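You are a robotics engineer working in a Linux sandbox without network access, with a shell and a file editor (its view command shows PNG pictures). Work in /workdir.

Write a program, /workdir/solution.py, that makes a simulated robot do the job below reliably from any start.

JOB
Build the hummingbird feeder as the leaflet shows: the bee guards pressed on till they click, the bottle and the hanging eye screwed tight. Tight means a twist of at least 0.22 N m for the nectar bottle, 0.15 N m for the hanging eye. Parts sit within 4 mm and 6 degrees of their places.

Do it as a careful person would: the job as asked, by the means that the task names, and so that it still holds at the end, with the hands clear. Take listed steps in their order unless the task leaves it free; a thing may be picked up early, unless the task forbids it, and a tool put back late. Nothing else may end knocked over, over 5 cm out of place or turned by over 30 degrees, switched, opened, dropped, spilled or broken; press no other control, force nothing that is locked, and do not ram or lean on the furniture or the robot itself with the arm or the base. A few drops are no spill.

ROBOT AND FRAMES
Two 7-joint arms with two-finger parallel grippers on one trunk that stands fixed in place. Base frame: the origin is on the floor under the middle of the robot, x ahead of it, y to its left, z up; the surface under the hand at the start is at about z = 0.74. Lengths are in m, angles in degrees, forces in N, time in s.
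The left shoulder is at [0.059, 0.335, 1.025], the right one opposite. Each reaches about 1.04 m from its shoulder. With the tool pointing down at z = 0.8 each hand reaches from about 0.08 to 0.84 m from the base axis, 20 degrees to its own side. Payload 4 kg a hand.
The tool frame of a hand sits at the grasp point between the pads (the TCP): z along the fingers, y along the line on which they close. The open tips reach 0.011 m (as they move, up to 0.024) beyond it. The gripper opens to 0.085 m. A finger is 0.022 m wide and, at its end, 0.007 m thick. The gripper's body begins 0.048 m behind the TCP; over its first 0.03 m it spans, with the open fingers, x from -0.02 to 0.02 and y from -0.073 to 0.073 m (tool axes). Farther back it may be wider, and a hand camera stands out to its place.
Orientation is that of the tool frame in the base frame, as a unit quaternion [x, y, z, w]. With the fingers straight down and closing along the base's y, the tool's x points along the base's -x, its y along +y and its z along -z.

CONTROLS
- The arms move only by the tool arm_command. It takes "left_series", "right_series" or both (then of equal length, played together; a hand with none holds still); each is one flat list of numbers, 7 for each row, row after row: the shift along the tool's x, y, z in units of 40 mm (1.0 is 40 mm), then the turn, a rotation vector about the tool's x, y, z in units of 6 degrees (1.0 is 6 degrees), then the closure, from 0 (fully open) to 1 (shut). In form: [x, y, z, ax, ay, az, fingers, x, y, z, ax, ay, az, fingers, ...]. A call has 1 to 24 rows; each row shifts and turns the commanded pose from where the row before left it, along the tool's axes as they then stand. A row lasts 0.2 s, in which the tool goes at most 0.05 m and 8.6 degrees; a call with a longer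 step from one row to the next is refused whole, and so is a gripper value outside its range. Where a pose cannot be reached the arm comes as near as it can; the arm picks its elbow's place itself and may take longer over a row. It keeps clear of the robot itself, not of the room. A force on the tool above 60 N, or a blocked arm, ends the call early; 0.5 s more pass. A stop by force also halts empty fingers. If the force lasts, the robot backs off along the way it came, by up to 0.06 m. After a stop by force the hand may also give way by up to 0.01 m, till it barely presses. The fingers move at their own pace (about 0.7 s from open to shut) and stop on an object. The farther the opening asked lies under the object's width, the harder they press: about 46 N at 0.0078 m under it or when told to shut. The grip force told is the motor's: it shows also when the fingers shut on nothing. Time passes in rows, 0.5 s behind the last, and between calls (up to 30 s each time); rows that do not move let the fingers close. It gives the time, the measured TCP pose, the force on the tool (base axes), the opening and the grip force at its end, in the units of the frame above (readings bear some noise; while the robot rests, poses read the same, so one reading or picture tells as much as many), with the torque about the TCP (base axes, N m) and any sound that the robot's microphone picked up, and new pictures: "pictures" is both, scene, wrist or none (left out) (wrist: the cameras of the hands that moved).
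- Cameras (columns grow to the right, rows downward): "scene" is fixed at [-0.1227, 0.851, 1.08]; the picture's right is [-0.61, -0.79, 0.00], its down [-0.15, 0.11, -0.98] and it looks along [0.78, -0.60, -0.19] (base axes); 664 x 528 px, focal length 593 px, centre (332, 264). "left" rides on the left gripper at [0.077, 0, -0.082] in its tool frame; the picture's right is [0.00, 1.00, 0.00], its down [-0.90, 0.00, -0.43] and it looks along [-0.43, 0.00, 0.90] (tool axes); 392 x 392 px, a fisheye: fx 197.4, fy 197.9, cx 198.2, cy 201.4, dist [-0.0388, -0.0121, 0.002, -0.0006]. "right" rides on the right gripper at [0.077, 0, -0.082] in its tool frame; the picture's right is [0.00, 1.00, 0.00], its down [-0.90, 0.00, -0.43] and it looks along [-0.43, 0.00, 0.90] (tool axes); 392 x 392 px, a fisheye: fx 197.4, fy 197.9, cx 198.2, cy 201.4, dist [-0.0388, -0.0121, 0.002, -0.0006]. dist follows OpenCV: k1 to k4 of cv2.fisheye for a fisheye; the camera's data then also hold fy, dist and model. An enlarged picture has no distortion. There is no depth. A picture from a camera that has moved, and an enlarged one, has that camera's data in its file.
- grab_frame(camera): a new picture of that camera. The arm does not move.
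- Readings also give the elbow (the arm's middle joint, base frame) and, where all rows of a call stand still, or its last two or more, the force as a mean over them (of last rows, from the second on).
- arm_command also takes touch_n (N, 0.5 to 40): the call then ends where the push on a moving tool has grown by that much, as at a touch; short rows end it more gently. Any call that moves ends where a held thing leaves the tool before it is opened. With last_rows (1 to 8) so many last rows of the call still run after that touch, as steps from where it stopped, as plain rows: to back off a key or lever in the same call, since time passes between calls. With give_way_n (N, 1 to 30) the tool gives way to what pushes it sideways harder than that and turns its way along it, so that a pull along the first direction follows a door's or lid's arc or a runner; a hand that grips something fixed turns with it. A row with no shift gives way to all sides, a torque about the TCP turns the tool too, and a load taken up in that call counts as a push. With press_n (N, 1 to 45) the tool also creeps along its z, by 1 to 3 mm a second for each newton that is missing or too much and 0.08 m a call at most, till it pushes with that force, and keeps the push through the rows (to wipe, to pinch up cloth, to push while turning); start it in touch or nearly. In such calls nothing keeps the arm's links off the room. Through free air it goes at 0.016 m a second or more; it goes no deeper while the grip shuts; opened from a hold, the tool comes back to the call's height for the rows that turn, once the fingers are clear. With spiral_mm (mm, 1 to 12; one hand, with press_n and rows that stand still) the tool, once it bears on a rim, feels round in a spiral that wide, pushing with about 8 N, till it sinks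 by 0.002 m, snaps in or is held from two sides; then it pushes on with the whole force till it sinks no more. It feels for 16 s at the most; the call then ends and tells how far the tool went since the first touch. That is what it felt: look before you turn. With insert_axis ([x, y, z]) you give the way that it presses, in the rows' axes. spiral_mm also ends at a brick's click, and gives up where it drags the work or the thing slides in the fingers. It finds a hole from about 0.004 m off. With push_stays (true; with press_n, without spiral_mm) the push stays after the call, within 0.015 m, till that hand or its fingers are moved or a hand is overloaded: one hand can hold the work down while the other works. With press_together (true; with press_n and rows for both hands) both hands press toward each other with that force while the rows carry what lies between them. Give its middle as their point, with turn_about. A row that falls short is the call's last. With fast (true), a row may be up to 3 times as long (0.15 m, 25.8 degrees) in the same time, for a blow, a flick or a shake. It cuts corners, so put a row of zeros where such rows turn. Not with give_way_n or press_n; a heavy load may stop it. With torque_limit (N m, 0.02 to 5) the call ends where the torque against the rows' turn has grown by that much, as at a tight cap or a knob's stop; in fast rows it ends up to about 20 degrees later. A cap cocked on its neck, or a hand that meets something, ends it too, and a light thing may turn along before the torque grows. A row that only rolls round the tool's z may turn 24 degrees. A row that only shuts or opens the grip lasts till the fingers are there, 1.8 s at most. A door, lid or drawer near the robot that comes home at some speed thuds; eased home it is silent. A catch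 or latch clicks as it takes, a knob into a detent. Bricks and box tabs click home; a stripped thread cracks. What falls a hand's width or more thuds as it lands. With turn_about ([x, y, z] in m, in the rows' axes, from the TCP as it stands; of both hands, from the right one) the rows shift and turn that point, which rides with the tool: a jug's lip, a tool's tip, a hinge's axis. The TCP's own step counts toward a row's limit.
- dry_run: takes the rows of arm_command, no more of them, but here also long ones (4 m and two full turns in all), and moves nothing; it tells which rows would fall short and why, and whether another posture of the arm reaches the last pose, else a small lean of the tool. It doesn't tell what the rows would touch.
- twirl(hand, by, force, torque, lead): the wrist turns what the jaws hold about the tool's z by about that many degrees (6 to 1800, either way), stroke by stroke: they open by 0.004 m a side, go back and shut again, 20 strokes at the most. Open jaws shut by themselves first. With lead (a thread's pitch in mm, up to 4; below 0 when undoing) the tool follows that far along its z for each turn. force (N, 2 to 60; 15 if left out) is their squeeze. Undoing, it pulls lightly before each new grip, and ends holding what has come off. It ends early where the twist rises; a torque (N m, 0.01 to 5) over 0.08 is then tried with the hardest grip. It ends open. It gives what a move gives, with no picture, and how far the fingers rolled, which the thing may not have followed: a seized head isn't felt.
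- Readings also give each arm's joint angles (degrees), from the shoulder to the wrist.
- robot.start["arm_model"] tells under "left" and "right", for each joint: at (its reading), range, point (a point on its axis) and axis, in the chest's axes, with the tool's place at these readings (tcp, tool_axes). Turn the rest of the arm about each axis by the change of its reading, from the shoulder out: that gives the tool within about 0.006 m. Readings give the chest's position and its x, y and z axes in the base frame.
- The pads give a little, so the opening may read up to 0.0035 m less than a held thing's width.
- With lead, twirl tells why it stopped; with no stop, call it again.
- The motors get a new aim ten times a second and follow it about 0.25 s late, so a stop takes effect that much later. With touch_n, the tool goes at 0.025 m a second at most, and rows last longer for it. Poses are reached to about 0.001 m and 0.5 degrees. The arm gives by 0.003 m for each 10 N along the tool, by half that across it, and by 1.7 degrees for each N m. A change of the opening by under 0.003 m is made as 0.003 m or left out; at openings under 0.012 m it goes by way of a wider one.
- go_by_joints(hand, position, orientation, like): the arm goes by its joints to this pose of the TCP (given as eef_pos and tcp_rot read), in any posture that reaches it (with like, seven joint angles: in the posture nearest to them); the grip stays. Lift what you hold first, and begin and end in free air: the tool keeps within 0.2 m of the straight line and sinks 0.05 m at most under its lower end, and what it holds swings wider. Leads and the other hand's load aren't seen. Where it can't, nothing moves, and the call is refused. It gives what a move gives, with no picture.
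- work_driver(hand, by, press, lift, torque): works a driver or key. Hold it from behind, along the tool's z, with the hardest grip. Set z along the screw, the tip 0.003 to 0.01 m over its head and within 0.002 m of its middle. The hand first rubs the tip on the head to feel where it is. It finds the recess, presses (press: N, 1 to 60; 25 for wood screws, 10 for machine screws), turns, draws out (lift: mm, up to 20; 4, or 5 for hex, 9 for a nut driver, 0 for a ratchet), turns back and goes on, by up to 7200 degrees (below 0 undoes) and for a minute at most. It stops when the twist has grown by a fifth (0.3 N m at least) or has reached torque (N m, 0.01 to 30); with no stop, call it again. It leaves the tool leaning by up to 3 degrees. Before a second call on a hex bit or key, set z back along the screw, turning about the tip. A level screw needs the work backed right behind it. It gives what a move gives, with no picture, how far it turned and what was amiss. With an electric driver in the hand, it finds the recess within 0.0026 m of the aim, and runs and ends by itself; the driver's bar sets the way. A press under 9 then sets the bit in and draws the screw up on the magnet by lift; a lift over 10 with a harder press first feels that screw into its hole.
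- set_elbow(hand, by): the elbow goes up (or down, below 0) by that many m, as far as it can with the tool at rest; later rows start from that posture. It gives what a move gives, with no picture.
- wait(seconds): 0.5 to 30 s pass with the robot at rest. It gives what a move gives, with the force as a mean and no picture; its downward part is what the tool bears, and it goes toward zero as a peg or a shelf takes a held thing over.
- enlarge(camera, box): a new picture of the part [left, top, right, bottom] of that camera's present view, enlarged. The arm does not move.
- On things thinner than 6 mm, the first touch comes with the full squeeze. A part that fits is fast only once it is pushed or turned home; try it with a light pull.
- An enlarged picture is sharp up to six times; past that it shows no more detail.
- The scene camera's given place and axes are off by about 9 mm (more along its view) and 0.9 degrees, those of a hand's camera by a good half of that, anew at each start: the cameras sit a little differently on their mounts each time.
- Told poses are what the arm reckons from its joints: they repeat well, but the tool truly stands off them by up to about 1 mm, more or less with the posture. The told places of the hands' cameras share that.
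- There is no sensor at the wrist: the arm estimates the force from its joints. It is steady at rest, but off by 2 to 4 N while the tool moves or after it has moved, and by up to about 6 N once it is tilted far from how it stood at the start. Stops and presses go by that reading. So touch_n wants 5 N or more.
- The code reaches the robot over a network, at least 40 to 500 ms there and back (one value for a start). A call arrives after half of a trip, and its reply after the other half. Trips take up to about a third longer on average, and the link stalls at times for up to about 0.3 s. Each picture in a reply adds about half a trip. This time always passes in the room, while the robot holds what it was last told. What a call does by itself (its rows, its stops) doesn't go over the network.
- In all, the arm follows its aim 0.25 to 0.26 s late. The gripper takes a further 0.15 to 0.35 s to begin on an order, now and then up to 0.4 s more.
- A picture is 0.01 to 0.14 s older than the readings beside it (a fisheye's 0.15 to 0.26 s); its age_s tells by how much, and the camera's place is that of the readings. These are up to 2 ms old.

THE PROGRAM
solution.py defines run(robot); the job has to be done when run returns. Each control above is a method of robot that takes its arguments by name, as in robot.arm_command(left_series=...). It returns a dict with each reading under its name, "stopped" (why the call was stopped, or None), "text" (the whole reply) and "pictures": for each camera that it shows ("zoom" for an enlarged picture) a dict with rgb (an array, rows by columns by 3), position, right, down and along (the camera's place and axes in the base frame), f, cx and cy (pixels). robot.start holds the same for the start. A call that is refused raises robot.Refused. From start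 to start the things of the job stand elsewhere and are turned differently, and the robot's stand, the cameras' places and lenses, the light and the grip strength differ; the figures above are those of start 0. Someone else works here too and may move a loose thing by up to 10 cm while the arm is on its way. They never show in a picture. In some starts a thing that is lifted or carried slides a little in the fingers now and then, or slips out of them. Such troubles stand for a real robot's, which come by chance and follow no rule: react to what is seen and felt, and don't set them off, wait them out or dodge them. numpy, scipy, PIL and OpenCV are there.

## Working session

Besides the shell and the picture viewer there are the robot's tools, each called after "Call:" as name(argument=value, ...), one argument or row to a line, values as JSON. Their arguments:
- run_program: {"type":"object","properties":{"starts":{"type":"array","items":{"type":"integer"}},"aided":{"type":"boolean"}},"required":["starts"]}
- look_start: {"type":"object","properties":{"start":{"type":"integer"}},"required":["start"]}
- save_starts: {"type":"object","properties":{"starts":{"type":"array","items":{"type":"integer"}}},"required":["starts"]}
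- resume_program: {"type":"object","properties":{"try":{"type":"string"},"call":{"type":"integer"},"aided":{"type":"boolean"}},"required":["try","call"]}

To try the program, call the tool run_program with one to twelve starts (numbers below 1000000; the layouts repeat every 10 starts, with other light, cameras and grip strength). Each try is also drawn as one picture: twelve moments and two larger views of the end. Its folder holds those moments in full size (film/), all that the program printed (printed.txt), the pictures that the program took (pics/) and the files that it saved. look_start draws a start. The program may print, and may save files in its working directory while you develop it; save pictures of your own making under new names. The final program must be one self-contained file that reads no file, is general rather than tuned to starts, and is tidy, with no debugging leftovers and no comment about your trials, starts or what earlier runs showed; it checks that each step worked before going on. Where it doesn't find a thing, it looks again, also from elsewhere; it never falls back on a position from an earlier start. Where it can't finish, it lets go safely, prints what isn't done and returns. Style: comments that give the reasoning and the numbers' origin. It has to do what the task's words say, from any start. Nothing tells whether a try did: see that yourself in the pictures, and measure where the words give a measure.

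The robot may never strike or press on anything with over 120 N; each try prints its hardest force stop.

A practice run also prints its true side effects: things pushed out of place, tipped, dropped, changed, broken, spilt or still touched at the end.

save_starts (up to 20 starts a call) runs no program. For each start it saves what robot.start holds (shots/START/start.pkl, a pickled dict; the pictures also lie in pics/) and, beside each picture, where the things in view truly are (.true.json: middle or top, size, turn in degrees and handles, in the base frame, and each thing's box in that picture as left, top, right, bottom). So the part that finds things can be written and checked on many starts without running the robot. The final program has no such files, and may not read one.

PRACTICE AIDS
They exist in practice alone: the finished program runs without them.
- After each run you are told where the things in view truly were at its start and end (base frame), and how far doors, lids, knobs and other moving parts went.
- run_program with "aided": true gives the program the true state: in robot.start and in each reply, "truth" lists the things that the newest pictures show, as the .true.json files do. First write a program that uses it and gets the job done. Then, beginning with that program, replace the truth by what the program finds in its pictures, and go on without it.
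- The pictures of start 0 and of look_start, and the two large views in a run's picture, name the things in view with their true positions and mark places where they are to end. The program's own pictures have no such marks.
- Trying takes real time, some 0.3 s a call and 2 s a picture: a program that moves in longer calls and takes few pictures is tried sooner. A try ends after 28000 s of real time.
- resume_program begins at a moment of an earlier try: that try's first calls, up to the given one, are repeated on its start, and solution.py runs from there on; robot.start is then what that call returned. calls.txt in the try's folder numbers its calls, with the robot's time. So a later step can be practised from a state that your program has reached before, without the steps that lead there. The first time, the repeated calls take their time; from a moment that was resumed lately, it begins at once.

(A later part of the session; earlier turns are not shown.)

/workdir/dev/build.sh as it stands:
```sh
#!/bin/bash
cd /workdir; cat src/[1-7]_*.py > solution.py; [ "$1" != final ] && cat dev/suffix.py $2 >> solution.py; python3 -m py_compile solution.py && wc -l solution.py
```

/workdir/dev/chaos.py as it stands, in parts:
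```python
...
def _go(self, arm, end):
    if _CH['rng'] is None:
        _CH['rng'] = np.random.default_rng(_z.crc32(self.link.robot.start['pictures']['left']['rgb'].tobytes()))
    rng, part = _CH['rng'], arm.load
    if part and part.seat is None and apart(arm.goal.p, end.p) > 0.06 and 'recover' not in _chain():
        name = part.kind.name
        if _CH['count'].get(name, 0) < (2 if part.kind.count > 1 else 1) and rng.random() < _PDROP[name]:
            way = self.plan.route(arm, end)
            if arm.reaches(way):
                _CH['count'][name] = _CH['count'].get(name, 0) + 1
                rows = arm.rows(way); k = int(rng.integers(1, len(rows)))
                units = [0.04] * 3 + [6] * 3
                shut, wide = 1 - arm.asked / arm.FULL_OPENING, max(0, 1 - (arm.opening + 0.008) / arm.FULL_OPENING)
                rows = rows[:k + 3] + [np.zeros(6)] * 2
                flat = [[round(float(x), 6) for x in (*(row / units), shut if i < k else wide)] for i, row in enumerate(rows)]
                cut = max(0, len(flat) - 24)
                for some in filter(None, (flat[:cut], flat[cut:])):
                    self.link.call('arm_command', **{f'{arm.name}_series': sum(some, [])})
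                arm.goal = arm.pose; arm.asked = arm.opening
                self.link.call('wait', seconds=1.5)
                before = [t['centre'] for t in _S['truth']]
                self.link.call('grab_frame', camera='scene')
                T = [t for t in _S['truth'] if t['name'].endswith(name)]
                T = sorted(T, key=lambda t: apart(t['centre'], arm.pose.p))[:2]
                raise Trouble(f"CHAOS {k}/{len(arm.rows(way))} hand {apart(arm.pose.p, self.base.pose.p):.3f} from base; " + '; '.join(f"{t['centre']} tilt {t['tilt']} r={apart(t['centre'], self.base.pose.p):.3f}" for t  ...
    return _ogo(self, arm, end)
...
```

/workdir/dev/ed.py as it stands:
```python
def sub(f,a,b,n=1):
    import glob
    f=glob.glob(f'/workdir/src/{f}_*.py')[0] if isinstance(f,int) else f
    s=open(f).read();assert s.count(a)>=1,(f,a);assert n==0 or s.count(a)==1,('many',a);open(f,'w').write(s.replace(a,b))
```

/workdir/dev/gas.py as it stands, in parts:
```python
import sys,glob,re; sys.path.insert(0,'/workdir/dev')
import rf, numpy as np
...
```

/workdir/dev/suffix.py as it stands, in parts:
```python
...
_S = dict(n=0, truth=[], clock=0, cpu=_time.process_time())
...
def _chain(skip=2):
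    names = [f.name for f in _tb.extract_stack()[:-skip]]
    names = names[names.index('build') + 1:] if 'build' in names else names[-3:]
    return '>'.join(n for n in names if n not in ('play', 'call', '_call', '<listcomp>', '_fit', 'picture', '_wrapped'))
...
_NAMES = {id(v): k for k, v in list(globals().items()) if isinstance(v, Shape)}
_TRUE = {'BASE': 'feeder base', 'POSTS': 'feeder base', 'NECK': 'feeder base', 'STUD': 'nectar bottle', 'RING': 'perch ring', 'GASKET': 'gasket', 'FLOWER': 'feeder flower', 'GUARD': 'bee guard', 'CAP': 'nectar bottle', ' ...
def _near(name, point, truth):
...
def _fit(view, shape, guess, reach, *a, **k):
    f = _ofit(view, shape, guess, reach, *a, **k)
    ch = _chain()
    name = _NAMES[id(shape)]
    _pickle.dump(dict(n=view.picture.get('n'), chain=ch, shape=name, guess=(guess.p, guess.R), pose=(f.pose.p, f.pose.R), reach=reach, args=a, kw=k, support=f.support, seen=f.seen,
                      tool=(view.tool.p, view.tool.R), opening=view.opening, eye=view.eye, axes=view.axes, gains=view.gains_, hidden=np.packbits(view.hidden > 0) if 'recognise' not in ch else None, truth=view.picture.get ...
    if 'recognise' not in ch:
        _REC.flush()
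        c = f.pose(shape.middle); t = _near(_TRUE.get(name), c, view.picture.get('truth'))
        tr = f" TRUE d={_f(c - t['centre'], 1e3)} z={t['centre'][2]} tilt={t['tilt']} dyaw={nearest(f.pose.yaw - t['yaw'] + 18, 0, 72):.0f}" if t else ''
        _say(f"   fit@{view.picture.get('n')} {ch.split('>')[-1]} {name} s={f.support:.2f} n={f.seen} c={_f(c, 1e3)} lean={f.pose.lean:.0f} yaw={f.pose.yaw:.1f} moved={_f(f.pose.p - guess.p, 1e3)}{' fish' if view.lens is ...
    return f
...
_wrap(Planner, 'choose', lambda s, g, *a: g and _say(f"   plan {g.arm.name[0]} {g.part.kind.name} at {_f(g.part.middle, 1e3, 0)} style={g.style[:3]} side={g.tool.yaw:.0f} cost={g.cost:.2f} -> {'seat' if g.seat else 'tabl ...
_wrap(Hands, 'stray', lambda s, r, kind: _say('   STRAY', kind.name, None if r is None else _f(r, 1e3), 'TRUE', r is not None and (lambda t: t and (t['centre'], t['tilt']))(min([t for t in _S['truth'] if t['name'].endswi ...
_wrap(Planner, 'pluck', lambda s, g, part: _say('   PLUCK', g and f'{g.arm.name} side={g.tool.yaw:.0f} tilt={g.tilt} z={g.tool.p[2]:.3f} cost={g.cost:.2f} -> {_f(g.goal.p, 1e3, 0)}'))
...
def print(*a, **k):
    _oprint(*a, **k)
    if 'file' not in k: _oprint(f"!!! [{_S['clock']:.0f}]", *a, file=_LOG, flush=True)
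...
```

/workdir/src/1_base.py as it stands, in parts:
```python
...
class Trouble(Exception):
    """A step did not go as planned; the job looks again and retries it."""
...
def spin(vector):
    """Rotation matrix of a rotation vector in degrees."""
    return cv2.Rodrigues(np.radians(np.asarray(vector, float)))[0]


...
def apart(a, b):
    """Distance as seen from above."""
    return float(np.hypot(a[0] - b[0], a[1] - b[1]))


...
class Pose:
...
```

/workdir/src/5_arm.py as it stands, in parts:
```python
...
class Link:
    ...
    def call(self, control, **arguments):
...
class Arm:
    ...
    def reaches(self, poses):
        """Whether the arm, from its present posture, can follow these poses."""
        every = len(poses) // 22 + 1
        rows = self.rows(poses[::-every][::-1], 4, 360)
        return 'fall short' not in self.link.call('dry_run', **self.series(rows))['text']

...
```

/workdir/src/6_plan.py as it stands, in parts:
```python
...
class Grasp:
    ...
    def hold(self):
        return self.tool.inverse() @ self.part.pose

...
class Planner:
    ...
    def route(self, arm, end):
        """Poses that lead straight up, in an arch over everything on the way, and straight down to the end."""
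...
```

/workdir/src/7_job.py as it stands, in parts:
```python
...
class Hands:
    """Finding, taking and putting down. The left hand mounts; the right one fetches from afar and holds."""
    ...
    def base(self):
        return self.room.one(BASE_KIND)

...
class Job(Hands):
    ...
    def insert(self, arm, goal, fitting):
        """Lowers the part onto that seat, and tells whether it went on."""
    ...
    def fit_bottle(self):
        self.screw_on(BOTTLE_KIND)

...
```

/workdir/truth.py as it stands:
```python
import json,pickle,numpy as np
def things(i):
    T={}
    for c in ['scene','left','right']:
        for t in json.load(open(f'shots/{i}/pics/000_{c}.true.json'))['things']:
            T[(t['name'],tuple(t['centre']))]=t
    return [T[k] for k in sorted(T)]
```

```bash
cd /workdir; cp -r src bak/src_024; cat > dev/chaos2.py <<'E'

# ---- dev only: drops the ring and the bottle at chosen distances from the feeder, and stops early
import zlib as _z
_CH = dict(rng=None, count={})
_WHERE = {'perch ring': [(0.08, 0.16), (0.02, 0.08)], 'nectar bottle': [(0.11, 0.17), (0.085, 0.13)]}
_ogo = Hands.go
def _go(self, arm, end):
    if _CH['rng'] is None:
        _CH['rng'] = np.random.default_rng(_z.crc32(self.link.robot.start['pictures']['left']['rgb'].tobytes()))
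    rng, part = _CH['rng'], arm.load
    if part and part.seat is None and 'line_up' in _chain() and part.kind.name in _WHERE:
        name = part.kind.name; n = _CH['count'].get(name, 0)
        way = self.plan.route(arm, end) if n < len(_WHERE[name]) and apart(arm.goal.p, end.p) > 0.05 else None
        if way and arm.reaches(way):
            _CH['count'][name] = n + 1
            rows = arm.rows(way, 0.016 if 'bottle' in name else 0.048); r = rng.uniform(*_WHERE[name][n])
            pose, k = arm.goal, len(rows) - 1
            for i, row in enumerate(rows):
                pose = pose @ Pose(row[:3], spin(row[3:]))
                if i > 1 and apart(pose(arm.hold.p), self.base.pose.p) < r:
                    k = max(2, i - 2); break
            units = [0.04] * 3 + [6] * 3
            shut, wide = 1 - arm.asked / arm.FULL_OPENING, max(0, 1 - (arm.opening + 0.012) / arm.FULL_OPENING)
            rows = rows[:k + 3] + [np.zeros(6)] * 2
            flat = [[round(float(x), 6) for x in (*(row / units), shut if i < k else wide)] for i, row in enumerate(rows)]
            cut = max(0, len(flat) - 24)
            for some in filter(None, (flat[:cut], flat[cut:])):
                self.link.call('arm_command', **{f'{arm.name}_series': sum(some, [])})
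            for row in rows: arm.goal = arm.goal @ Pose(row[:3], spin(row[3:]))
            arm.asked = (1 - wide) * arm.FULL_OPENING
            self.link.call('wait', seconds=1.5)
            self.link.call('grab_frame', camera='scene')
            T = [t for t in _S['truth'] if t['name'].endswith(name)]
            raise Trouble(f"CHAOS {k}/{len(rows)} " + '; '.join(f"{t['centre']} tilt {t['tilt']} r={apart(t['centre'], self.base.pose.p):.3f}" for t in T))
    return _ogo(self, arm, end)
_go.__name__ = 'go'
Hands.go = _go
Job.PATIENCE = 8
class _Stop(Exception): pass
def _stop(self, part): raise _Stop
def fit_flower(self): return self.fit_bottle()
Job.fit_flower, Job.run_down = fit_flower, _stop
_orun2 = run
def run(robot):
    try: _orun2(robot)
    except _Stop: print('STOP: bottle is on')
E
sed -i "s/name = _NAMES\[id(shape)\]/name = _NAMES.get(id(shape), '?')/; s/'POSTS': 'feeder base',/'POSTS': 'feeder base', 'GUARDS': 'feeder base',/; s/lambda s, r, kind: _say('   STRAY'/lambda s, r, kind, place: _say('   STRAY'/" dev/suffix.py
python3 - <<'E'
import sys; sys.path.insert(0,'/workdir/dev')
from ed import sub
sub('/workdir/dev/chaos.py', "                arm.goal = arm.pose; arm.asked = arm.opening\n", "                for row in rows: arm.goal = arm.goal @ Pose(row[:3], spin(row[3:]))\n                arm.asked = (1 - wide) * arm.FULL_OPENING\n")
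sub('/workdir/dev/chaos.py', "rows = arm.rows(way); k =", "rows = arm.rows(way, 0.016 if 'bottle' in name else 0.048); k =")
E
dev/build.sh x dev/chaos2.py; sed -n 1,13p dev/mock.py
```

```text
2425 solution.py
"""Kinematic stand-in for the robot, to shake out bugs offline."""
import sys,glob,time,os,traceback
sys.path[:0]=['/workdir']
import truth
SRC=''.join(open(f).read() for f in sorted(glob.glob('/workdir/src/[1-7]_*.py')))
open(f'/tmp/sol_{os.getpid()}.py','w').write(SRC)
exec(compile(SRC,f'/tmp/sol_{os.getpid()}.py','exec'))
from scipy.spatial import ConvexHull
from PIL import Image
cv2.setNumThreads(1)
COL={'red':(190,35,32),'yellow':(225,165,30),'green':(50,110,70),'white':(215,205,186),'black':(22,22,22),'clear':(165,122,105)}
KN={'feeder flower':FLOWER_KIND,**{k.name:k for k in KINDS}}
EQ={}
```

Call:
run_program(
  starts=[104,105,106,107,108,109,110,111,112,113,114,115],
  aided=true,
)

```text
start 104: the program ran to its end; ended at 337 s after 257 calls; force stops 0; side effects: hf bottle is still touched; picture: runs/024_start104/film.png
truly, at the start (base frame, m): feeder base middle [0.756, 0.242, 0.767], turned 43.0 degrees; perch ring middle [0.704, 0.548, 0.747], turned -25.0 degrees; gasket middle [0.503, 0.443, 0.743], turned 20.0 degrees; feeder flower middle [0.518, -0.117, 0.747], turned -110.0 degrees; feeder flower middle [0.535, 0.248, 0.747], turned -134.0 degrees; feeder flower middle [0.746, 0.083, 0.747], turned -112.0 degrees; feeder flower middle [0.609, 0.059, 0.747], turned 142.0 degrees; feeder flower middle [0.689, 0.009, 0.747], turned 64.0 degrees; ant moat middle [0.652, -0.075, 0.75], turned -63.0 degrees; bee guard middle [0.596, 0.227, 0.747], turned 136.0 degrees; bee guard middle [0.688, 0.078, 0.747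], turned 162.0 degrees; bee guard middle [0.719, -0.069, 0.747], turned 5.0 degrees; bee guard middle [0.865, -0.049, 0.747], turned -87.0 degrees; bee guard middle [0.787, -0.055, 0.747], turned 29.0 degrees; nectar bottle middle [0.484, 0.154, 0.769], turned 6.0 degrees; hanging eye middle [0.545, 0.025, 0.748], turned 69.0 degrees
truly, at the end (base frame, m): feeder base middle [0.695, 0.251, 0.767], turned 43.0 degrees; perch ring middle [0.695, 0.251, 0.755], turned -30.0 degrees; gasket middle [0.695, 0.251, 0.773], turned 70.0 degrees; feeder flower middle [0.518, -0.117, 0.747], turned -110.0 degrees; feeder flower middle [0.535, 0.248, 0.747], turned -134.0 degrees; feeder flower middle [0.746, 0.083, 0.747], turned -112.0 degrees; feeder flower middle [0.609, 0.059, 0.747], turned 142.0 degrees; feeder flower middle [0.689, 0.009, 0.747], turned 64.0 degrees; ant moat middle [0.652, -0.075, 0.75], turned -63.0 degrees; bee guard middle [0.527, 0.391, 0.747], turned -162.0 degrees; bee guard middle [0.688, 0.078, 0.747], turned 162.0 degrees; bee guard middle [0.719, -0.069, 0.747], turned 5.0 degrees; bee guard middle [0.865, -0.049, 0.747], turned -87.0 degrees; bee guard middle [0.787, -0.055, 0.747], turned 29.0 degrees; nectar bottle middle [0.695, 0.251, 0.854], turned 116.0 degrees; hanging eye middle [0.545, 0.025, 0.748], turned 69.0 degrees
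perch ring: CHAOS 4/9 [0.721, 0.418, 0.747] tilt 0 r=0.179
perch ring: CHAOS 3/8 [0.736, 0.346, 0.769] tilt 16 r=0.105
flower: CHAOS 13/18 [0.722, 0.372, 0.812] tilt 0 r=0.123
flower: CHAOS 2/7 [0.614, 0.354, 0.769] tilt 90 r=0.132
STOP: bottle is on

start 105: the program crashed; ended at 199 s after 166 calls; force stops 0; side effects: none; picture: runs/024_start105/film.png
truly, at the start (base frame, m): feeder base middle [0.686, 0.282, 0.767], turned -66.0 degrees; perch ring middle [0.702, 0.534, 0.747], turned -28.0 degrees; gasket middle [0.533, 0.35, 0.743], turned -172.0 degrees; feeder flower middle [0.537, 0.187, 0.747], turned -174.0 degrees; feeder flower middle [0.505, 0.28, 0.747], turned 6.0 degrees; feeder flower middle [0.569, -0.253, 0.747], turned -72.0 degrees; feeder flower middle [0.684, -0.283, 0.747], turned -26.0 degrees; feeder flower middle [0.574, 0.073, 0.747], turned -89.0 degrees; ant moat middle [0.543, -0.153, 0.75], turned 108.0 degrees; bee guard middle [0.601, -0.093, 0.747], turned 39.0 degrees; bee guard middle [0.674, -0.015, 0.747], turned 41.0 degrees; bee guard middle [0.725, -0.126, 0.747], turned 147.0 degrees; bee guard middle [0.508, -0.299, 0.747], turned -51.0 degrees; nectar bottle middle [0.693, 0.093, 0.769], turned -33.0 degrees; hanging eye middle [0.831, -0.112, 0.748], turned 10.0 degrees
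truly, at the end (base frame, m): feeder base middle [0.641, 0.489, 0.767], turned 38.0 degrees; perch ring middle [0.641, 0.489, 0.755], turned 111.0 degrees; gasket middle [0.641, 0.489, 0.773], turned -68.0 degrees; feeder flower middle [0.537, 0.187, 0.747], turned -174.0 degrees; feeder flower middle [0.505, 0.28, 0.747], turned 6.0 degrees; feeder flower middle [0.569, -0.253, 0.747], turned -72.0 degrees; feeder flower middle [0.684, -0.283, 0.747], turned -26.0 degrees; feeder flower middle [0.574, 0.073, 0.747], turned -89.0 degrees; ant moat middle [0.543, -0.153, 0.75], turned 108.0 degrees; bee guard middle [0.798, 0.122, 0.747], turned 131.0 degrees; bee guard middle [0.601, -0.093, 0.747], turned 39.0 degrees; bee guard middle [0.674, -0.015, 0.747], turned 41.0 degrees; bee guard middle [0.725, -0.126, 0.747], turned 147.0 degrees; bee guard middle [0.508, -0.299, 0.747], turned -51.0 degrees; nectar bottle middle [0.652, 0.66, 0.812], turned -63.0 degrees; hanging eye middle [0.831, -0.112, 0.748], turned 10.0 degrees
    ~~~~~~~~~~~^^^^^^
  File "solution.py", line 2025, in put_on
    grasp = self.fetch(kind)
  File "solution.py", line 1904, in fetch
    self.set_down(grasp)
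    ~~~~~~~~~~~~~^^^^^^^
  File "solution.py", line 1783, in set_down
    self.travel(arm, tool + UP * (0.03 if grasp.grip.tight is None else 0.015))   # it may hang any way down
    ~~~~~~~~~~~^^^^^^^^^^^^^^^^^^^^^^^^^^^^^^^^^^^^^^^^^^^^^^^^^^^^^^^^^^^^^^^^
  File "solution.py", line 1551, in travel
    self.go(arm, end)
    ~~~~~~~^^^^^^^^^^
  File "solution.py", line 2414, in _go
    return _ogo(self, arm, end)
  File "solution.py", line 1521, in go
    arm.glide(*way, step=step)
    ~~~~~~~~~^^^^^^^^^^^^^^^^^
  File "solution.py", line 1097, in glide
    raise Trouble(f'the {self.name} hand was held up')
<run_path>.Trouble: the left hand was held up

During handling of the above exception, another exception occurred:

Traceback (most recent call last):
  File "solution.py", line 2424, in run
    try: _orun2(robot)
         ~~~~~~^^^^^^^
  File "solution.py", line 2375, in run
    _orun(robot)
    ~~~~~^^^^^^^
  File "solution.py", line 2276, in run
    undone = job.build()
  File "solution.py", line 1873, in build
    self.recover()
    ~~~~~~~~~~~~^^
  File "solution.py", line 2346, in _wrapped
    r = old(self, *a, **k); after(self, r, *a); return r
  File "solution.py", line 1828, in recover
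    self.overlook(self.mishap)
    ~~~~~~~~~~~~~^^^^^^^^^^^^^
  File "solution.py", line 1642, in overlook
    self.room.notice(arm.look(point, 0.14))
    ~~~~~~~~~~~~~~~~^^^^^^^^^^^^^^^^^^^^^^^
  File "solution.py", line 848, in notice
    self.add(view, self.recognise(view, patch, colour, wood))
                   ~~~~~~~~~~~~~~^^^^^^^^^^^^^^^^^^^^^^^^^^^
  File "solution.py", line 896, in recognise
    coloured *= view.tint('yellow')[view.paint(BOTTLE.solids['yellow'], found.pose, 2) > 0].max() > 0.5
                ~~~~~~~~~~~~~~~~~~~~~~~~~~~~~~~~~~~~~~~~~~~~~~~~~~~~~~~~~~~~~~~~~~~~~~~~~~~~~~~^^
ValueError: zero-size array to reduction operation maximum which has no identity

start 106: the program ran to its end; ended at 380 s after 285 calls; force stops 0; side effects: hf bottle is still touched; picture: runs/024_start106/film.png
truly, at the start (base frame, m): feeder base middle [0.672, 0.134, 0.767], turned 6.0 degrees; perch ring middle [0.702, 0.499, 0.747], turned 91.0 degrees; gasket middle [0.546, 0.281, 0.743], turned 102.0 degrees; feeder flower middle [0.532, -0.21, 0.747], turned 173.0 degrees; feeder flower middle [0.627, -0.385, 0.747], turned -6.0 degrees; feeder flower middle [0.769, -0.172, 0.747], turned -109.0 degrees; feeder flower middle [0.553, -0.312, 0.747], turned 106.0 degrees; feeder flower middle [0.933, -0.194, 0.747], turned -164.0 degrees; ant moat middle [0.537, 0.053, 0.75], turned -64.0 degrees; bee guard middle [0.705, -0.228, 0.747], turned -26.0 degrees; bee guard middle [0.561, -0.136, 0.747], turned -78.0 degrees; bee guard middle [0.693, 0.021, 0.747], turned -164.0 degrees; bee guard middle [0.657, -0.014, 0.747], turned -151.0 degrees; bee guard middle [0.658, -0.233, 0.747], turned 136.0 degrees; nectar bottle middle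 [0.528, -0.04, 0.769], turned -174.0 degrees; hanging eye middle [0.751, -0.073, 0.748], turned 42.0 degrees
truly, at the end (base frame, m): feeder base middle [0.672, 0.134, 0.767], turned 6.0 degrees; perch ring middle [0.672, 0.133, 0.755], turned 7.0 degrees; gasket middle [0.672, 0.134, 0.773], turned -16.0 degrees; feeder flower middle [0.532, -0.21, 0.747], turned 173.0 degrees; feeder flower middle [0.627, -0.385, 0.747], turned -6.0 degrees; feeder flower middle [0.769, -0.172, 0.747], turned -109.0 degrees; feeder flower middle [0.553, -0.312, 0.747], turned 106.0 degrees; feeder flower middle [0.933, -0.194, 0.747], turned -164.0 degrees; ant moat middle [0.537, 0.053, 0.75], turned -64.0 degrees; bee guard middle [0.705, -0.228, 0.747], turned -26.0 degrees; bee guard middle [0.561, -0.136, 0.747], turned -78.0 degrees; bee guard middle [0.526, 0.479, 0.747], turned -51.0 degrees; bee guard middle [0.657, -0.014, 0.747], turned -151.0 degrees; bee guard middle [0.658, -0.233, 0.747], turned 136.0 degrees; nectar bottle middle [0.672, 0.134, 0.854], turned 105.0 degrees; hanging eye middle [0.751, -0.073, 0.748], turned 42.0 degrees
perch ring: CHAOS 7/12 [0.7, 0.317, 0.747] tilt 0 r=0.185
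perch ring: CHAOS 3/8 [0.693, 0.231, 0.768] tilt 15 r=0.097
flower: CHAOS 19/24 [0.654, 0.516, 0.812] tilt 0 r=0.383
flower: stopped in row 12 (left hand): the held thing left the tool; the commanded pose is now the measured one
flower: CHAOS 19/24 [0.668, 0.347, 0.769] tilt 90 r=0.214
STOP: bottle is on

start 107: the program ran to its end; ended at 405 s after 305 calls; force stops 0; side effects: hf bottle is still touched; picture: runs/024_start107/film.png
truly, at the start (base frame, m): feeder base middle [0.749, 0.142, 0.767], turned 24.0 degrees; perch ring middle [0.686, 0.417, 0.747], turned -15.0 degrees; gasket middle [0.57, 0.147, 0.743], turned -119.0 degrees; feeder flower middle [0.602, 0.064, 0.747], turned 132.0 degrees; feeder flower middle [0.53, 0.071, 0.747], turned 110.0 degrees; feeder flower middle [0.823, -0.001, 0.747], turned -113.0 degrees; feeder flower middle [0.65, -0.276, 0.747], turned -7.0 degrees; feeder flower middle [0.591, -0.18, 0.747], turned -66.0 degrees; ant moat middle [0.659, -0.1, 0.75], turned 74.0 degrees; bee guard middle [0.595, 0.244, 0.747], turned -83.0 degrees; bee guard middle [0.581, -0.033, 0.747], turned 135.0 degrees; bee guard middle [0.546, -0.077, 0.747], turned -171.0 degrees; bee guard middle [0.72, -0.078, 0.747], turned 132.0 degrees; bee guard middle [0.656, -0.201, 0.747], turned -143.0 degrees; nectar bottle middle [0.764, -0.29, 0.769], turned 107.0 degrees; hanging eye middle [0.718, -0.001, 0.748], turned 26.0 degrees
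truly, at the end (base frame, m): feeder base middle [0.678, 0.166, 0.767], turned 23.0 degrees; perch ring middle [0.677, 0.166, 0.755], turned -49.0 degrees; gasket middle [0.678, 0.165, 0.773], turned -68.0 degrees; feeder flower middle [0.626, 0.005, 0.747], turned 144.0 degrees; feeder flower middle [0.53, 0.071, 0.747], turned 110.0 degrees; feeder flower middle [0.823, -0.001, 0.747], turned -113.0 degrees; feeder flower middle [0.65, -0.276, 0.747], turned -7.0 degrees; feeder flower middle [0.591, -0.18, 0.747], turned -66.0 degrees; ant moat middle [0.659, -0.1, 0.75], turned 74.0 degrees; bee guard middle [0.625, 0.605, 0.747], turned -83.0 degrees; bee guard middle [0.581, -0.033, 0.747], turned 135.0 degrees; bee guard middle [0.546, -0.077, 0.747], turned -171.0 degrees; bee guard middle [0.72, -0.078, 0.747], turned 132.0 degrees; bee guard middle [0.656, -0.201, 0.747], turned -143.0 degrees; nectar bottle middle [0.678, 0.166, 0.854], turned -124.0 degrees; hanging eye middle [0.718, -0.001, 0.748], turned 26.0 degrees
perch ring: CHAOS 3/8 [0.706, 0.327, 0.747] tilt 0 r=0.187
perch ring: CHAOS 2/7 [0.708, 0.304, 0.748] tilt 1 r=0.165
flower: CHAOS 17/22 [0.728, 0.408, 0.769] tilt 90 r=0.248
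flower: CHAOS 12/17 [0.762, 0.336, 0.769] tilt 90 r=0.191
STOP: bottle is on

start 108: the program ran to its end; ended at 377 s after 273 calls; force stops 0; side effects: hf bottle is still touched; picture: runs/024_start108/film.png
truly, at the start (base frame, m): feeder base middle [0.714, 0.18, 0.767], turned -113.0 degrees; perch ring middle [0.716, 0.415, 0.747], turned -4.0 degrees; gasket middle [0.554, 0.389, 0.743], turned 96.0 degrees; feeder flower middle [0.762, -0.166, 0.747], turned 100.0 degrees; feeder flower middle [0.568, 0.052, 0.747], turned 164.0 degrees; feeder flower middle [0.541, 0.12, 0.747], turned 1.0 degrees; feeder flower middle [0.875, -0.25, 0.747], turned -42.0 degrees; feeder flower middle [0.653, -0.414, 0.747], turned -107.0 degrees; ant moat middle [0.583, -0.166, 0.75], turned 41.0 degrees; bee guard middle [0.717, -0.246, 0.747], turned -147.0 degrees; bee guard middle [0.637, -0.262, 0.747], turned 65.0 degrees; bee guard middle [0.814, -0.325, 0.747], turned 173.0 degrees; bee guard middle [0.505, -0.211, 0.747], turned 68.0 degrees; bee guard middle [0.559, -0.297, 0.747], turned 92.0 degrees; nectar bottle middle [0.751, -0.004, 0.769], turned -42.0 degrees; hanging eye middle [0.689, -0.167, 0.748], turned -79.0 degrees
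truly, at the end (base frame, m): feeder base middle [0.683, 0.185, 0.767], turned -113.0 degrees; perch ring middle [0.683, 0.185, 0.755], turned -41.0 degrees; gasket middle [0.682, 0.185, 0.773], turned 154.0 degrees; feeder flower middle [0.762, -0.166, 0.747], turned 100.0 degrees; feeder flower middle [0.568, 0.052, 0.747], turned 164.0 degrees; feeder flower middle [0.541, 0.12, 0.747], turned 1.0 degrees; feeder flower middle [0.875, -0.25, 0.747], turned -42.0 degrees; feeder flower middle [0.625, -0.353, 0.747], turned -109.0 degrees; ant moat middle [0.583, -0.166, 0.75], turned 41.0 degrees; bee guard middle [0.717, -0.246, 0.747], turned -147.0 degrees; bee guard middle [0.637, -0.262, 0.747], turned 65.0 degrees; bee guard middle [0.814, -0.325, 0.747], turned 173.0 degrees; bee guard middle [0.505, -0.211, 0.747], turned 68.0 degrees; bee guard middle [0.559, -0.297, 0.747], turned 92.0 degrees; nectar bottle middle [0.683, 0.185, 0.854], turned -72.0 degrees; hanging eye middle [0.689, -0.167, 0.748], turned -79.0 degrees
perch ring: CHAOS 2/7 [0.713, 0.361, 0.747] tilt 0 r=0.180
perch ring: CHAOS 3/8 [0.718, 0.263, 0.771] tilt 17 r=0.085
flower: CHAOS 19/24 [0.677, 0.322, 0.812] tilt 0 r=0.138
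flower: CHAOS 3/8 [0.574, 0.356, 0.769] tilt 90 r=0.204
STOP: bottle is on

start 109: the program ran to its end; ended at 284 s after 235 calls; force stops 0; side effects: hf bottle is still touched; picture: runs/024_start109/film.png
truly, at the start (base frame, m): feeder base middle [0.69, 0.2, 0.767], turned -90.0 degrees; perch ring middle [0.743, 0.448, 0.747], turned 51.0 degrees; gasket middle [0.53, 0.447, 0.743], turned -104.0 degrees; feeder flower middle [0.522, 0.115, 0.747], turned -104.0 degrees; feeder flower middle [0.57, -0.306, 0.747], turned 89.0 degrees; feeder flower middle [0.848, -0.001, 0.747], turned -114.0 degrees; feeder flower middle [0.693, -0.205, 0.747], turned -10.0 degrees; feeder flower middle [0.566, -0.074, 0.747], turned 84.0 degrees; ant moat middle [0.528, 0.202, 0.75], turned 23.0 degrees; bee guard middle [0.663, -0.094, 0.747], turned 50.0 degrees; bee guard middle [0.826, 0.151, 0.747], turned -96.0 degrees; bee guard middle [0.589, 0.047, 0.747], turned 92.0 degrees; bee guard middle [0.566, 0.087, 0.747], turned -174.0 degrees; bee guard middle [0.576, 0.002, 0.747], turned -103.0 degrees; nectar bottle middle [0.726, 0.041, 0.769], turned 20.0 degrees; hanging eye middle [0.506, -0.038, 0.748], turned 137.0 degrees
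truly, at the end (base frame, m): feeder base middle [0.698, 0.202, 0.767], turned -92.0 degrees; perch ring middle [0.697, 0.2, 0.755], turned 52.0 degrees; gasket middle [0.698, 0.202, 0.773], turned 140.0 degrees; feeder flower middle [0.522, 0.115, 0.747], turned -104.0 degrees; feeder flower middle [0.57, -0.306, 0.747], turned 89.0 degrees; feeder flower middle [0.848, -0.001, 0.747], turned -114.0 degrees; feeder flower middle [0.693, -0.205, 0.747], turned -10.0 degrees; feeder flower middle [0.566, -0.074, 0.747], turned 84.0 degrees; ant moat middle [0.528, 0.202, 0.75], turned 23.0 degrees; bee guard middle [0.663, -0.094, 0.747], turned 50.0 degrees; bee guard middle [0.826, 0.151, 0.747], turned -96.0 degrees; bee guard middle [0.589, 0.047, 0.747], turned 92.0 degrees; bee guard middle [0.566, 0.087, 0.747], turned -174.0 degrees; bee guard middle [0.576, 0.002, 0.747], turned -103.0 degrees; nectar bottle middle [0.698, 0.202, 0.854], turned -101.0 degrees; hanging eye middle [0.506, -0.038, 0.748], turned 137.0 degrees
perch ring: CHAOS 3/8 [0.723, 0.371, 0.747] tilt 0 r=0.174
perch ring: CHAOS 3/8 [0.704, 0.326, 0.763] tilt 12 r=0.127
flower: CHAOS 9/14 [0.672, 0.364, 0.812] tilt 0 r=0.165
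flower: CHAOS 7/12 [0.689, 0.425, 0.769] tilt 90 r=0.226
STOP: bottle is on

start 110: the program ran to its end; ended at 607 s after 769 calls; force stops 0; side effects: hf bottle on the floor; picture: runs/024_start110/film.png
truly, at the start (base frame, m): feeder base middle [0.72, 0.257, 0.767], turned 91.0 degrees; perch ring middle [0.74, 0.492, 0.747], turned -136.0 degrees; gasket middle [0.534, 0.274, 0.743], turned 100.0 degrees; feeder flower middle [0.585, 0.01, 0.747], turned 26.0 degrees; feeder flower middle [0.715, -0.046, 0.747], turned 58.0 degrees; feeder flower middle [0.66, -0.252, 0.747], turned 138.0 degrees; feeder flower middle [0.551, -0.096, 0.747], turned 89.0 degrees; feeder flower middle [0.691, -0.178, 0.747], turned -15.0 degrees; ant moat middle [0.706, 0.077, 0.75], turned -106.0 degrees; bee guard middle [0.521, -0.144, 0.747], turned -50.0 degrees; bee guard middle [0.511, 0.224, 0.747], turned 60.0 degrees; bee guard middle [0.817, -0.052, 0.747], turned 140.0 degrees; bee guard middle [0.763, -0.11, 0.747], turned 180.0 degrees; bee guard middle [0.497, 0.055, 0.747], turned -147.0 degrees; nectar bottle middle [0.58, 0.196, 0.769], turned -86.0 degrees; hanging eye middle [0.636, -0.055, 0.748], turned -54.0 degrees
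truly, at the end (base frame, m): feeder base middle [0.698, 0.259, 0.767], turned 91.0 degrees; perch ring middle [0.699, 0.26, 0.755], turned -122.0 degrees; gasket middle [0.698, 0.258, 0.773], turned 174.0 degrees; feeder flower middle [0.585, 0.01, 0.747], turned 26.0 degrees; feeder flower middle [0.715, -0.046, 0.747], turned 58.0 degrees; feeder flower middle [0.66, -0.252, 0.747], turned 138.0 degrees; feeder flower middle [0.551, -0.096, 0.747], turned 89.0 degrees; feeder flower middle [0.691, -0.178, 0.747], turned -15.0 degrees; ant moat middle [0.706, 0.077, 0.75], turned -106.0 degrees; bee guard middle [0.521, -0.144, 0.747], turned -50.0 degrees; bee guard middle [0.511, 0.224, 0.747], turned 60.0 degrees; bee guard middle [0.817, -0.052, 0.747], turned 140.0 degrees; bee guard middle [0.763, -0.11, 0.747], turned 180.0 degrees; bee guard middle [0.497, 0.055, 0.747], turned -147.0 degrees; nectar bottle middle [-0.189, 0.471, 0.029], turned 79.0 degrees; hanging eye middle [0.636, -0.055, 0.748], turned -54.0 degrees
perch ring: the nectar bottle is not where it was seen
perch ring: CHAOS 3/8 [0.742, 0.443, 0.747] tilt 0 r=0.188
perch ring: CHAOS 4/9 [0.733, 0.353, 0.768] tilt 15 r=0.098
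flower: CHAOS 20/25 [-0.186, 0.485, 0.029] tilt 90 r=0.912
flower: no nectar bottle is to be seen
flower: no nectar bottle is to be seen
flower: no nectar bottle is to be seen
flower: no nectar bottle is to be seen
flower: no nectar bottle is to be seen
flower: no nectar bottle is to be seen
flower: no nectar bottle is to be seen
Not done: flower, bee guard, nectar bottle, ant moat, hanging eye

start 111: the program ran to its end; ended at 403 s after 286 calls; force stops 0; side effects: hf bottle is still touched; picture: runs/024_start111/film.png
truly, at the start (base frame, m): feeder base middle [0.626, 0.237, 0.767], turned -2.0 degrees; perch ring middle [0.687, 0.497, 0.747], turned 41.0 degrees; gasket middle [0.59, 0.118, 0.743], turned -75.0 degrees; feeder flower middle [0.703, 0.107, 0.747], turned -171.0 degrees; feeder flower middle [0.547, -0.004, 0.747], turned -20.0 degrees; feeder flower middle [0.615, -0.274, 0.747], turned 170.0 degrees; feeder flower middle [0.709, -0.27, 0.747], turned -161.0 degrees; feeder flower middle [0.563, -0.123, 0.747], turned 166.0 degrees; ant moat middle [0.703, -0.202, 0.75], turned -178.0 degrees; bee guard middle [0.641, -0.226, 0.747], turned -74.0 degrees; bee guard middle [0.723, -0.077, 0.747], turned 175.0 degrees; bee guard middle [0.813, 0.177, 0.747], turned -59.0 degrees; bee guard middle [0.716, -0.139, 0.747], turned 88.0 degrees; bee guard middle [0.761, -0.083, 0.747], turned -113.0 degrees; nectar bottle middle [0.843, 0.014, 0.769], turned -118.0 degrees; hanging eye middle [0.611, 0.003, 0.748], turned 84.0 degrees
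truly, at the end (base frame, m): feeder base middle [0.624, 0.235, 0.767], turned -1.0 degrees; perch ring middle [0.623, 0.235, 0.755], turned 71.0 degrees; gasket middle [0.623, 0.235, 0.773], turned -94.0 degrees; feeder flower middle [0.703, 0.107, 0.747], turned -171.0 degrees; feeder flower middle [0.547, -0.004, 0.747], turned -20.0 degrees; feeder flower middle [0.615, -0.274, 0.747], turned 170.0 degrees; feeder flower middle [0.709, -0.27, 0.747], turned -161.0 degrees; feeder flower middle [0.563, -0.123, 0.747], turned 166.0 degrees; ant moat middle [0.703, -0.202, 0.75], turned -178.0 degrees; bee guard middle [0.641, -0.226, 0.747], turned -74.0 degrees; bee guard middle [0.723, -0.077, 0.747], turned 175.0 degrees; bee guard middle [0.813, 0.177, 0.747], turned -59.0 degrees; bee guard middle [0.716, -0.139, 0.747], turned 88.0 degrees; bee guard middle [0.761, -0.083, 0.747], turned -113.0 degrees; nectar bottle middle [0.624, 0.235, 0.854], turned 88.0 degrees; hanging eye middle [0.611, 0.003, 0.748], turned 84.0 degrees
perch ring: the perch ring is not where it was seen
perch ring: CHAOS 3/8 [0.642, 0.378, 0.758] tilt 9 r=0.141
perch ring: CHAOS 4/9 [0.635, 0.295, 0.774] tilt 19 r=0.059
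flower: CHAOS 20/25 [0.703, 0.47, 0.769] tilt 90 r=0.246
flower: CHAOS 20/25 [0.615, 0.419, 0.769] tilt 90 r=0.184
STOP: bottle is on

start 112: the program ran to its end; ended at 314 s after 238 calls; force stops 0; side effects: hf bottle is still touched; picture: runs/024_start112/film.png
truly, at the start (base frame, m): feeder base middle [0.749, 0.257, 0.767], turned 78.0 degrees; perch ring middle [0.663, 0.594, 0.747], turned -72.0 degrees; gasket middle [0.531, 0.283, 0.743], turned 111.0 degrees; feeder flower middle [0.618, -0.018, 0.747], turned -31.0 degrees; feeder flower middle [0.668, 0.135, 0.747], turned -19.0 degrees; feeder flower middle [0.54, -0.031, 0.747], turned -40.0 degrees; feeder flower middle [0.892, 0.005, 0.747], turned -42.0 degrees; feeder flower middle [0.672, -0.077, 0.747], turned 163.0 degrees; ant moat middle [0.73, -0.224, 0.75], turned -21.0 degrees; bee guard middle [0.503, 0.147, 0.747], turned 48.0 degrees; bee guard middle [0.541, 0.144, 0.747], turned -100.0 degrees; bee guard middle [0.726, -0.067, 0.747], turned -117.0 degrees; bee guard middle [0.792, 0.054, 0.747], turned 92.0 degrees; bee guard middle [0.583, -0.212, 0.747], turned -7.0 degrees; nectar bottle middle [0.607, 0.267, 0.769], turned -86.0 degrees; hanging eye middle [0.637, -0.259, 0.748], turned 25.0 degrees
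truly, at the end (base frame, m): feeder base middle [0.699, 0.263, 0.767], turned 77.0 degrees; perch ring middle [0.698, 0.262, 0.755], turned -139.0 degrees; gasket middle [0.7, 0.262, 0.773], turned 180.0 degrees; feeder flower middle [0.618, -0.018, 0.747], turned -31.0 degrees; feeder flower middle [0.668, 0.135, 0.747], turned -19.0 degrees; feeder flower middle [0.54, -0.031, 0.747], turned -40.0 degrees; feeder flower middle [0.892, 0.005, 0.747], turned -42.0 degrees; feeder flower middle [0.672, -0.077, 0.747], turned 163.0 degrees; ant moat middle [0.73, -0.224, 0.75], turned -21.0 degrees; bee guard middle [0.503, 0.147, 0.747], turned 48.0 degrees; bee guard middle [0.541, 0.144, 0.747], turned -100.0 degrees; bee guard middle [0.726, -0.067, 0.747], turned -117.0 degrees; bee guard middle [0.792, 0.054, 0.747], turned 92.0 degrees; bee guard middle [0.583, -0.212, 0.747], turned -7.0 degrees; nectar bottle middle [0.699, 0.263, 0.855], turned -109.0 degrees; hanging eye middle [0.637, -0.259, 0.748], turned 25.0 degrees
perch ring: CHAOS 9/14 [0.751, 0.391, 0.769] tilt 16 r=0.133
perch ring: CHAOS 9/14 [0.747, 0.342, 0.767] tilt 15 r=0.084
flower: CHAOS 7/12 [0.639, 0.389, 0.812] tilt 0 r=0.139
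flower: CHAOS 5/10 [0.605, 0.434, 0.769] tilt 90 r=0.195
STOP: bottle is on

start 113: the program ran to its end; ended at 379 s after 272 calls; force stops 0; side effects: hf bottle is still touched; picture: runs/024_start113/film.png
truly, at the start (base frame, m): feeder base middle [0.748, 0.214, 0.767], turned 87.0 degrees; perch ring middle [0.608, 0.479, 0.747], turned 81.0 degrees; gasket middle [0.595, 0.206, 0.743], turned 160.0 degrees; feeder flower middle [0.562, 0.268, 0.747], turned -116.0 degrees; feeder flower middle [0.739, -0.105, 0.747], turned 84.0 degrees; feeder flower middle [0.635, 0.1, 0.747], turned 102.0 degrees; feeder flower middle [0.518, -0.289, 0.747], turned -133.0 degrees; feeder flower middle [0.795, -0.204, 0.747], turned -172.0 degrees; ant moat middle [0.562, 0.09, 0.75], turned -48.0 degrees; bee guard middle [0.476, 0.326, 0.747], turned -58.0 degrees; bee guard middle [0.529, -0.105, 0.747], turned 63.0 degrees; bee guard middle [0.729, -0.156, 0.747], turned 90.0 degrees; bee guard middle [0.604, -0.186, 0.747], turned 173.0 degrees; bee guard middle [0.6, -0.254, 0.747], turned 95.0 degrees; nectar bottle middle [0.769, 0.032, 0.769], turned 71.0 degrees; hanging eye middle [0.672, -0.126, 0.748], turned 82.0 degrees
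truly, at the end (base frame, m): feeder base middle [0.692, 0.222, 0.767], turned 88.0 degrees; perch ring middle [0.691, 0.221, 0.755], turned 16.0 degrees; gasket middle [0.692, 0.222, 0.773], turned -168.0 degrees; feeder flower middle [0.562, 0.268, 0.747], turned -116.0 degrees; feeder flower middle [0.739, -0.105, 0.747], turned 84.0 degrees; feeder flower middle [0.636, 0.1, 0.747], turned 102.0 degrees; feeder flower middle [0.518, -0.289, 0.747], turned -133.0 degrees; feeder flower middle [0.795, -0.204, 0.747], turned -172.0 degrees; ant moat middle [0.561, 0.089, 0.75], turned -48.0 degrees; bee guard middle [0.476, 0.326, 0.747], turned -58.0 degrees; bee guard middle [0.529, -0.105, 0.747], turned 63.0 degrees; bee guard middle [0.729, -0.156, 0.747], turned 90.0 degrees; bee guard middle [0.604, -0.186, 0.747], turned 173.0 degrees; bee guard middle [0.6, -0.254, 0.747], turned 95.0 degrees; nectar bottle middle [0.692, 0.222, 0.855], turned 29.0 degrees; hanging eye middle [0.672, -0.126, 0.748], turned 82.0 degrees
perch ring: CHAOS 12/17 [0.717, 0.401, 0.747] tilt 0 r=0.188
perch ring: CHAOS 3/8 [0.716, 0.385, 0.747] tilt 0 r=0.173
flower: CHAOS 15/20 [0.592, -0.058, 0.769] tilt 90 r=0.298
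flower: CHAOS 14/19 [0.647, 0.338, 0.812] tilt 0 r=0.124
STOP: bottle is on

start 114: the program ran to its end; ended at 338 s after 243 calls; force stops 0; side effects: hf bottle is still touched; picture: runs/024_start114/film.png
truly, at the start (base frame, m): feeder base middle [0.756, 0.242, 0.767], turned 43.0 degrees; perch ring middle [0.704, 0.548, 0.747], turned -25.0 degrees; gasket middle [0.503, 0.443, 0.743], turned 20.0 degrees; feeder flower middle [0.518, -0.117, 0.747], turned -110.0 degrees; feeder flower middle [0.535, 0.248, 0.747], turned -134.0 degrees; feeder flower middle [0.746, 0.083, 0.747], turned -112.0 degrees; feeder flower middle [0.609, 0.059, 0.747], turned 142.0 degrees; feeder flower middle [0.689, 0.009, 0.747], turned 64.0 degrees; ant moat middle [0.652, -0.075, 0.75], turned -63.0 degrees; bee guard middle [0.596, 0.227, 0.747], turned 136.0 degrees; bee guard middle [0.688, 0.078, 0.747], turned 162.0 degrees; bee guard middle [0.719, -0.069, 0.747], turned 5.0 degrees; bee guard middle [0.865, -0.049, 0.747], turned -87.0 degrees; bee guard middle [0.787, -0.055, 0.747], turned 29.0 degrees; nectar bottle middle [0.484, 0.154, 0.769], turned 6.0 degrees; hanging eye middle [0.545, 0.025, 0.748], turned 69.0 degrees
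truly, at the end (base frame, m): feeder base middle [0.695, 0.248, 0.767], turned 45.0 degrees; perch ring middle [0.695, 0.247, 0.755], turned 45.0 degrees; gasket middle [0.695, 0.248, 0.773], turned 86.0 degrees; feeder flower middle [0.518, -0.117, 0.747], turned -110.0 degrees; feeder flower middle [0.535, 0.248, 0.747], turned -134.0 degrees; feeder flower middle [0.746, 0.083, 0.747], turned -112.0 degrees; feeder flower middle [0.609, 0.059, 0.747], turned 142.0 degrees; feeder flower middle [0.689, 0.009, 0.747], turned 64.0 degrees; ant moat middle [0.652, -0.075, 0.75], turned -63.0 degrees; bee guard middle [0.597, 0.364, 0.747], turned 166.0 degrees; bee guard middle [0.688, 0.078, 0.747], turned 162.0 degrees; bee guard middle [0.719, -0.069, 0.747], turned 5.0 degrees; bee guard middle [0.865, -0.049, 0.747], turned -87.0 degrees; nectar bottle middle [0.695, 0.248, 0.854], turned -24.0 degrees; hanging eye middle [0.545, 0.025, 0.748], turned 69.0 degrees; leaflet middle [1.018, 0.113, 0.873], turned -91.0 degrees
perch ring: CHAOS 5/10 [0.714, 0.417, 0.747] tilt 0 r=0.178
perch ring: CHAOS 3/8 [0.729, 0.322, 0.77] tilt 16 r=0.085
flower: CHAOS 14/19 [0.707, 0.382, 0.812] tilt 0 r=0.134
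flower: CHAOS 3/8 [0.717, 0.409, 0.812] tilt 0 r=0.162
STOP: bottle is on

start 115: the program ran to its end; ended at 634 s after 750 calls; force stops 0; side effects: hf bottle on the floor; picture: runs/024_start115/film.png
truly, at the start (base frame, m): feeder base middle [0.686, 0.282, 0.767], turned -66.0 degrees; perch ring middle [0.702, 0.534, 0.747], turned -28.0 degrees; gasket middle [0.533, 0.35, 0.743], turned -172.0 degrees; feeder flower middle [0.537, 0.187, 0.747], turned -174.0 degrees; feeder flower middle [0.505, 0.28, 0.747], turned 6.0 degrees; feeder flower middle [0.569, -0.253, 0.747], turned -72.0 degrees; feeder flower middle [0.684, -0.283, 0.747], turned -26.0 degrees; feeder flower middle [0.574, 0.073, 0.747], turned -89.0 degrees; ant moat middle [0.543, -0.153, 0.75], turned 108.0 degrees; bee guard middle [0.798, 0.122, 0.747], turned 131.0 degrees; bee guard middle [0.601, -0.093, 0.747], turned 39.0 degrees; bee guard middle [0.674, -0.015, 0.747], turned 41.0 degrees; bee guard middle [0.725, -0.126, 0.747], turned 147.0 degrees; bee guard middle [0.508, -0.299, 0.747], turned -51.0 degrees; nectar bottle middle [0.693, 0.093, 0.769], turned -33.0 degrees; hanging eye middle [0.831, -0.112, 0.748], turned 10.0 degrees
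truly, at the end (base frame, m): feeder base middle [0.687, 0.281, 0.767], turned -65.0 degrees; perch ring middle [0.685, 0.282, 0.755], turned 7.0 degrees; gasket middle [0.686, 0.281, 0.773], turned -172.0 degrees; feeder flower middle [0.537, 0.187, 0.747], turned -174.0 degrees; feeder flower middle [0.505, 0.28, 0.747], turned 6.0 degrees; feeder flower middle [0.569, -0.253, 0.747], turned -72.0 degrees; feeder flower middle [0.684, -0.283, 0.747], turned -26.0 degrees; feeder flower middle [0.574, 0.073, 0.747], turned -89.0 degrees; ant moat middle [0.543, -0.153, 0.75], turned 108.0 degrees; bee guard middle [0.798, 0.122, 0.747], turned 131.0 degrees; bee guard middle [0.601, -0.093, 0.747], turned 39.0 degrees; bee guard middle [0.674, -0.015, 0.747], turned 41.0 degrees; bee guard middle [0.725, -0.126, 0.747], turned 147.0 degrees; bee guard middle [0.508, -0.299, 0.747], turned -51.0 degrees; nectar bottle middle [-0.131, 0.293, 0.029], turned 56.0 degrees; hanging eye middle [0.831, -0.112, 0.748], turned 10.0 degrees
perch ring: CHAOS 4/9 [0.692, 0.449, 0.748] tilt 1 r=0.166
perch ring: CHAOS 2/7 [0.705, 0.408, 0.763] tilt 12 r=0.128
flower: CHAOS 12/17 [-0.137, 0.282, 0.029] tilt 90 r=0.823
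flower: no nectar bottle is to be seen
flower: no nectar bottle is to be seen
flower: no nectar bottle is to be seen
flower: no nectar bottle is to be seen
flower: no nectar bottle is to be seen
flower: no nectar bottle is to be seen
flower: no nectar bottle is to be seen
Not done: flower, bee guard, nectar bottle, ant moat, hanging eye
```

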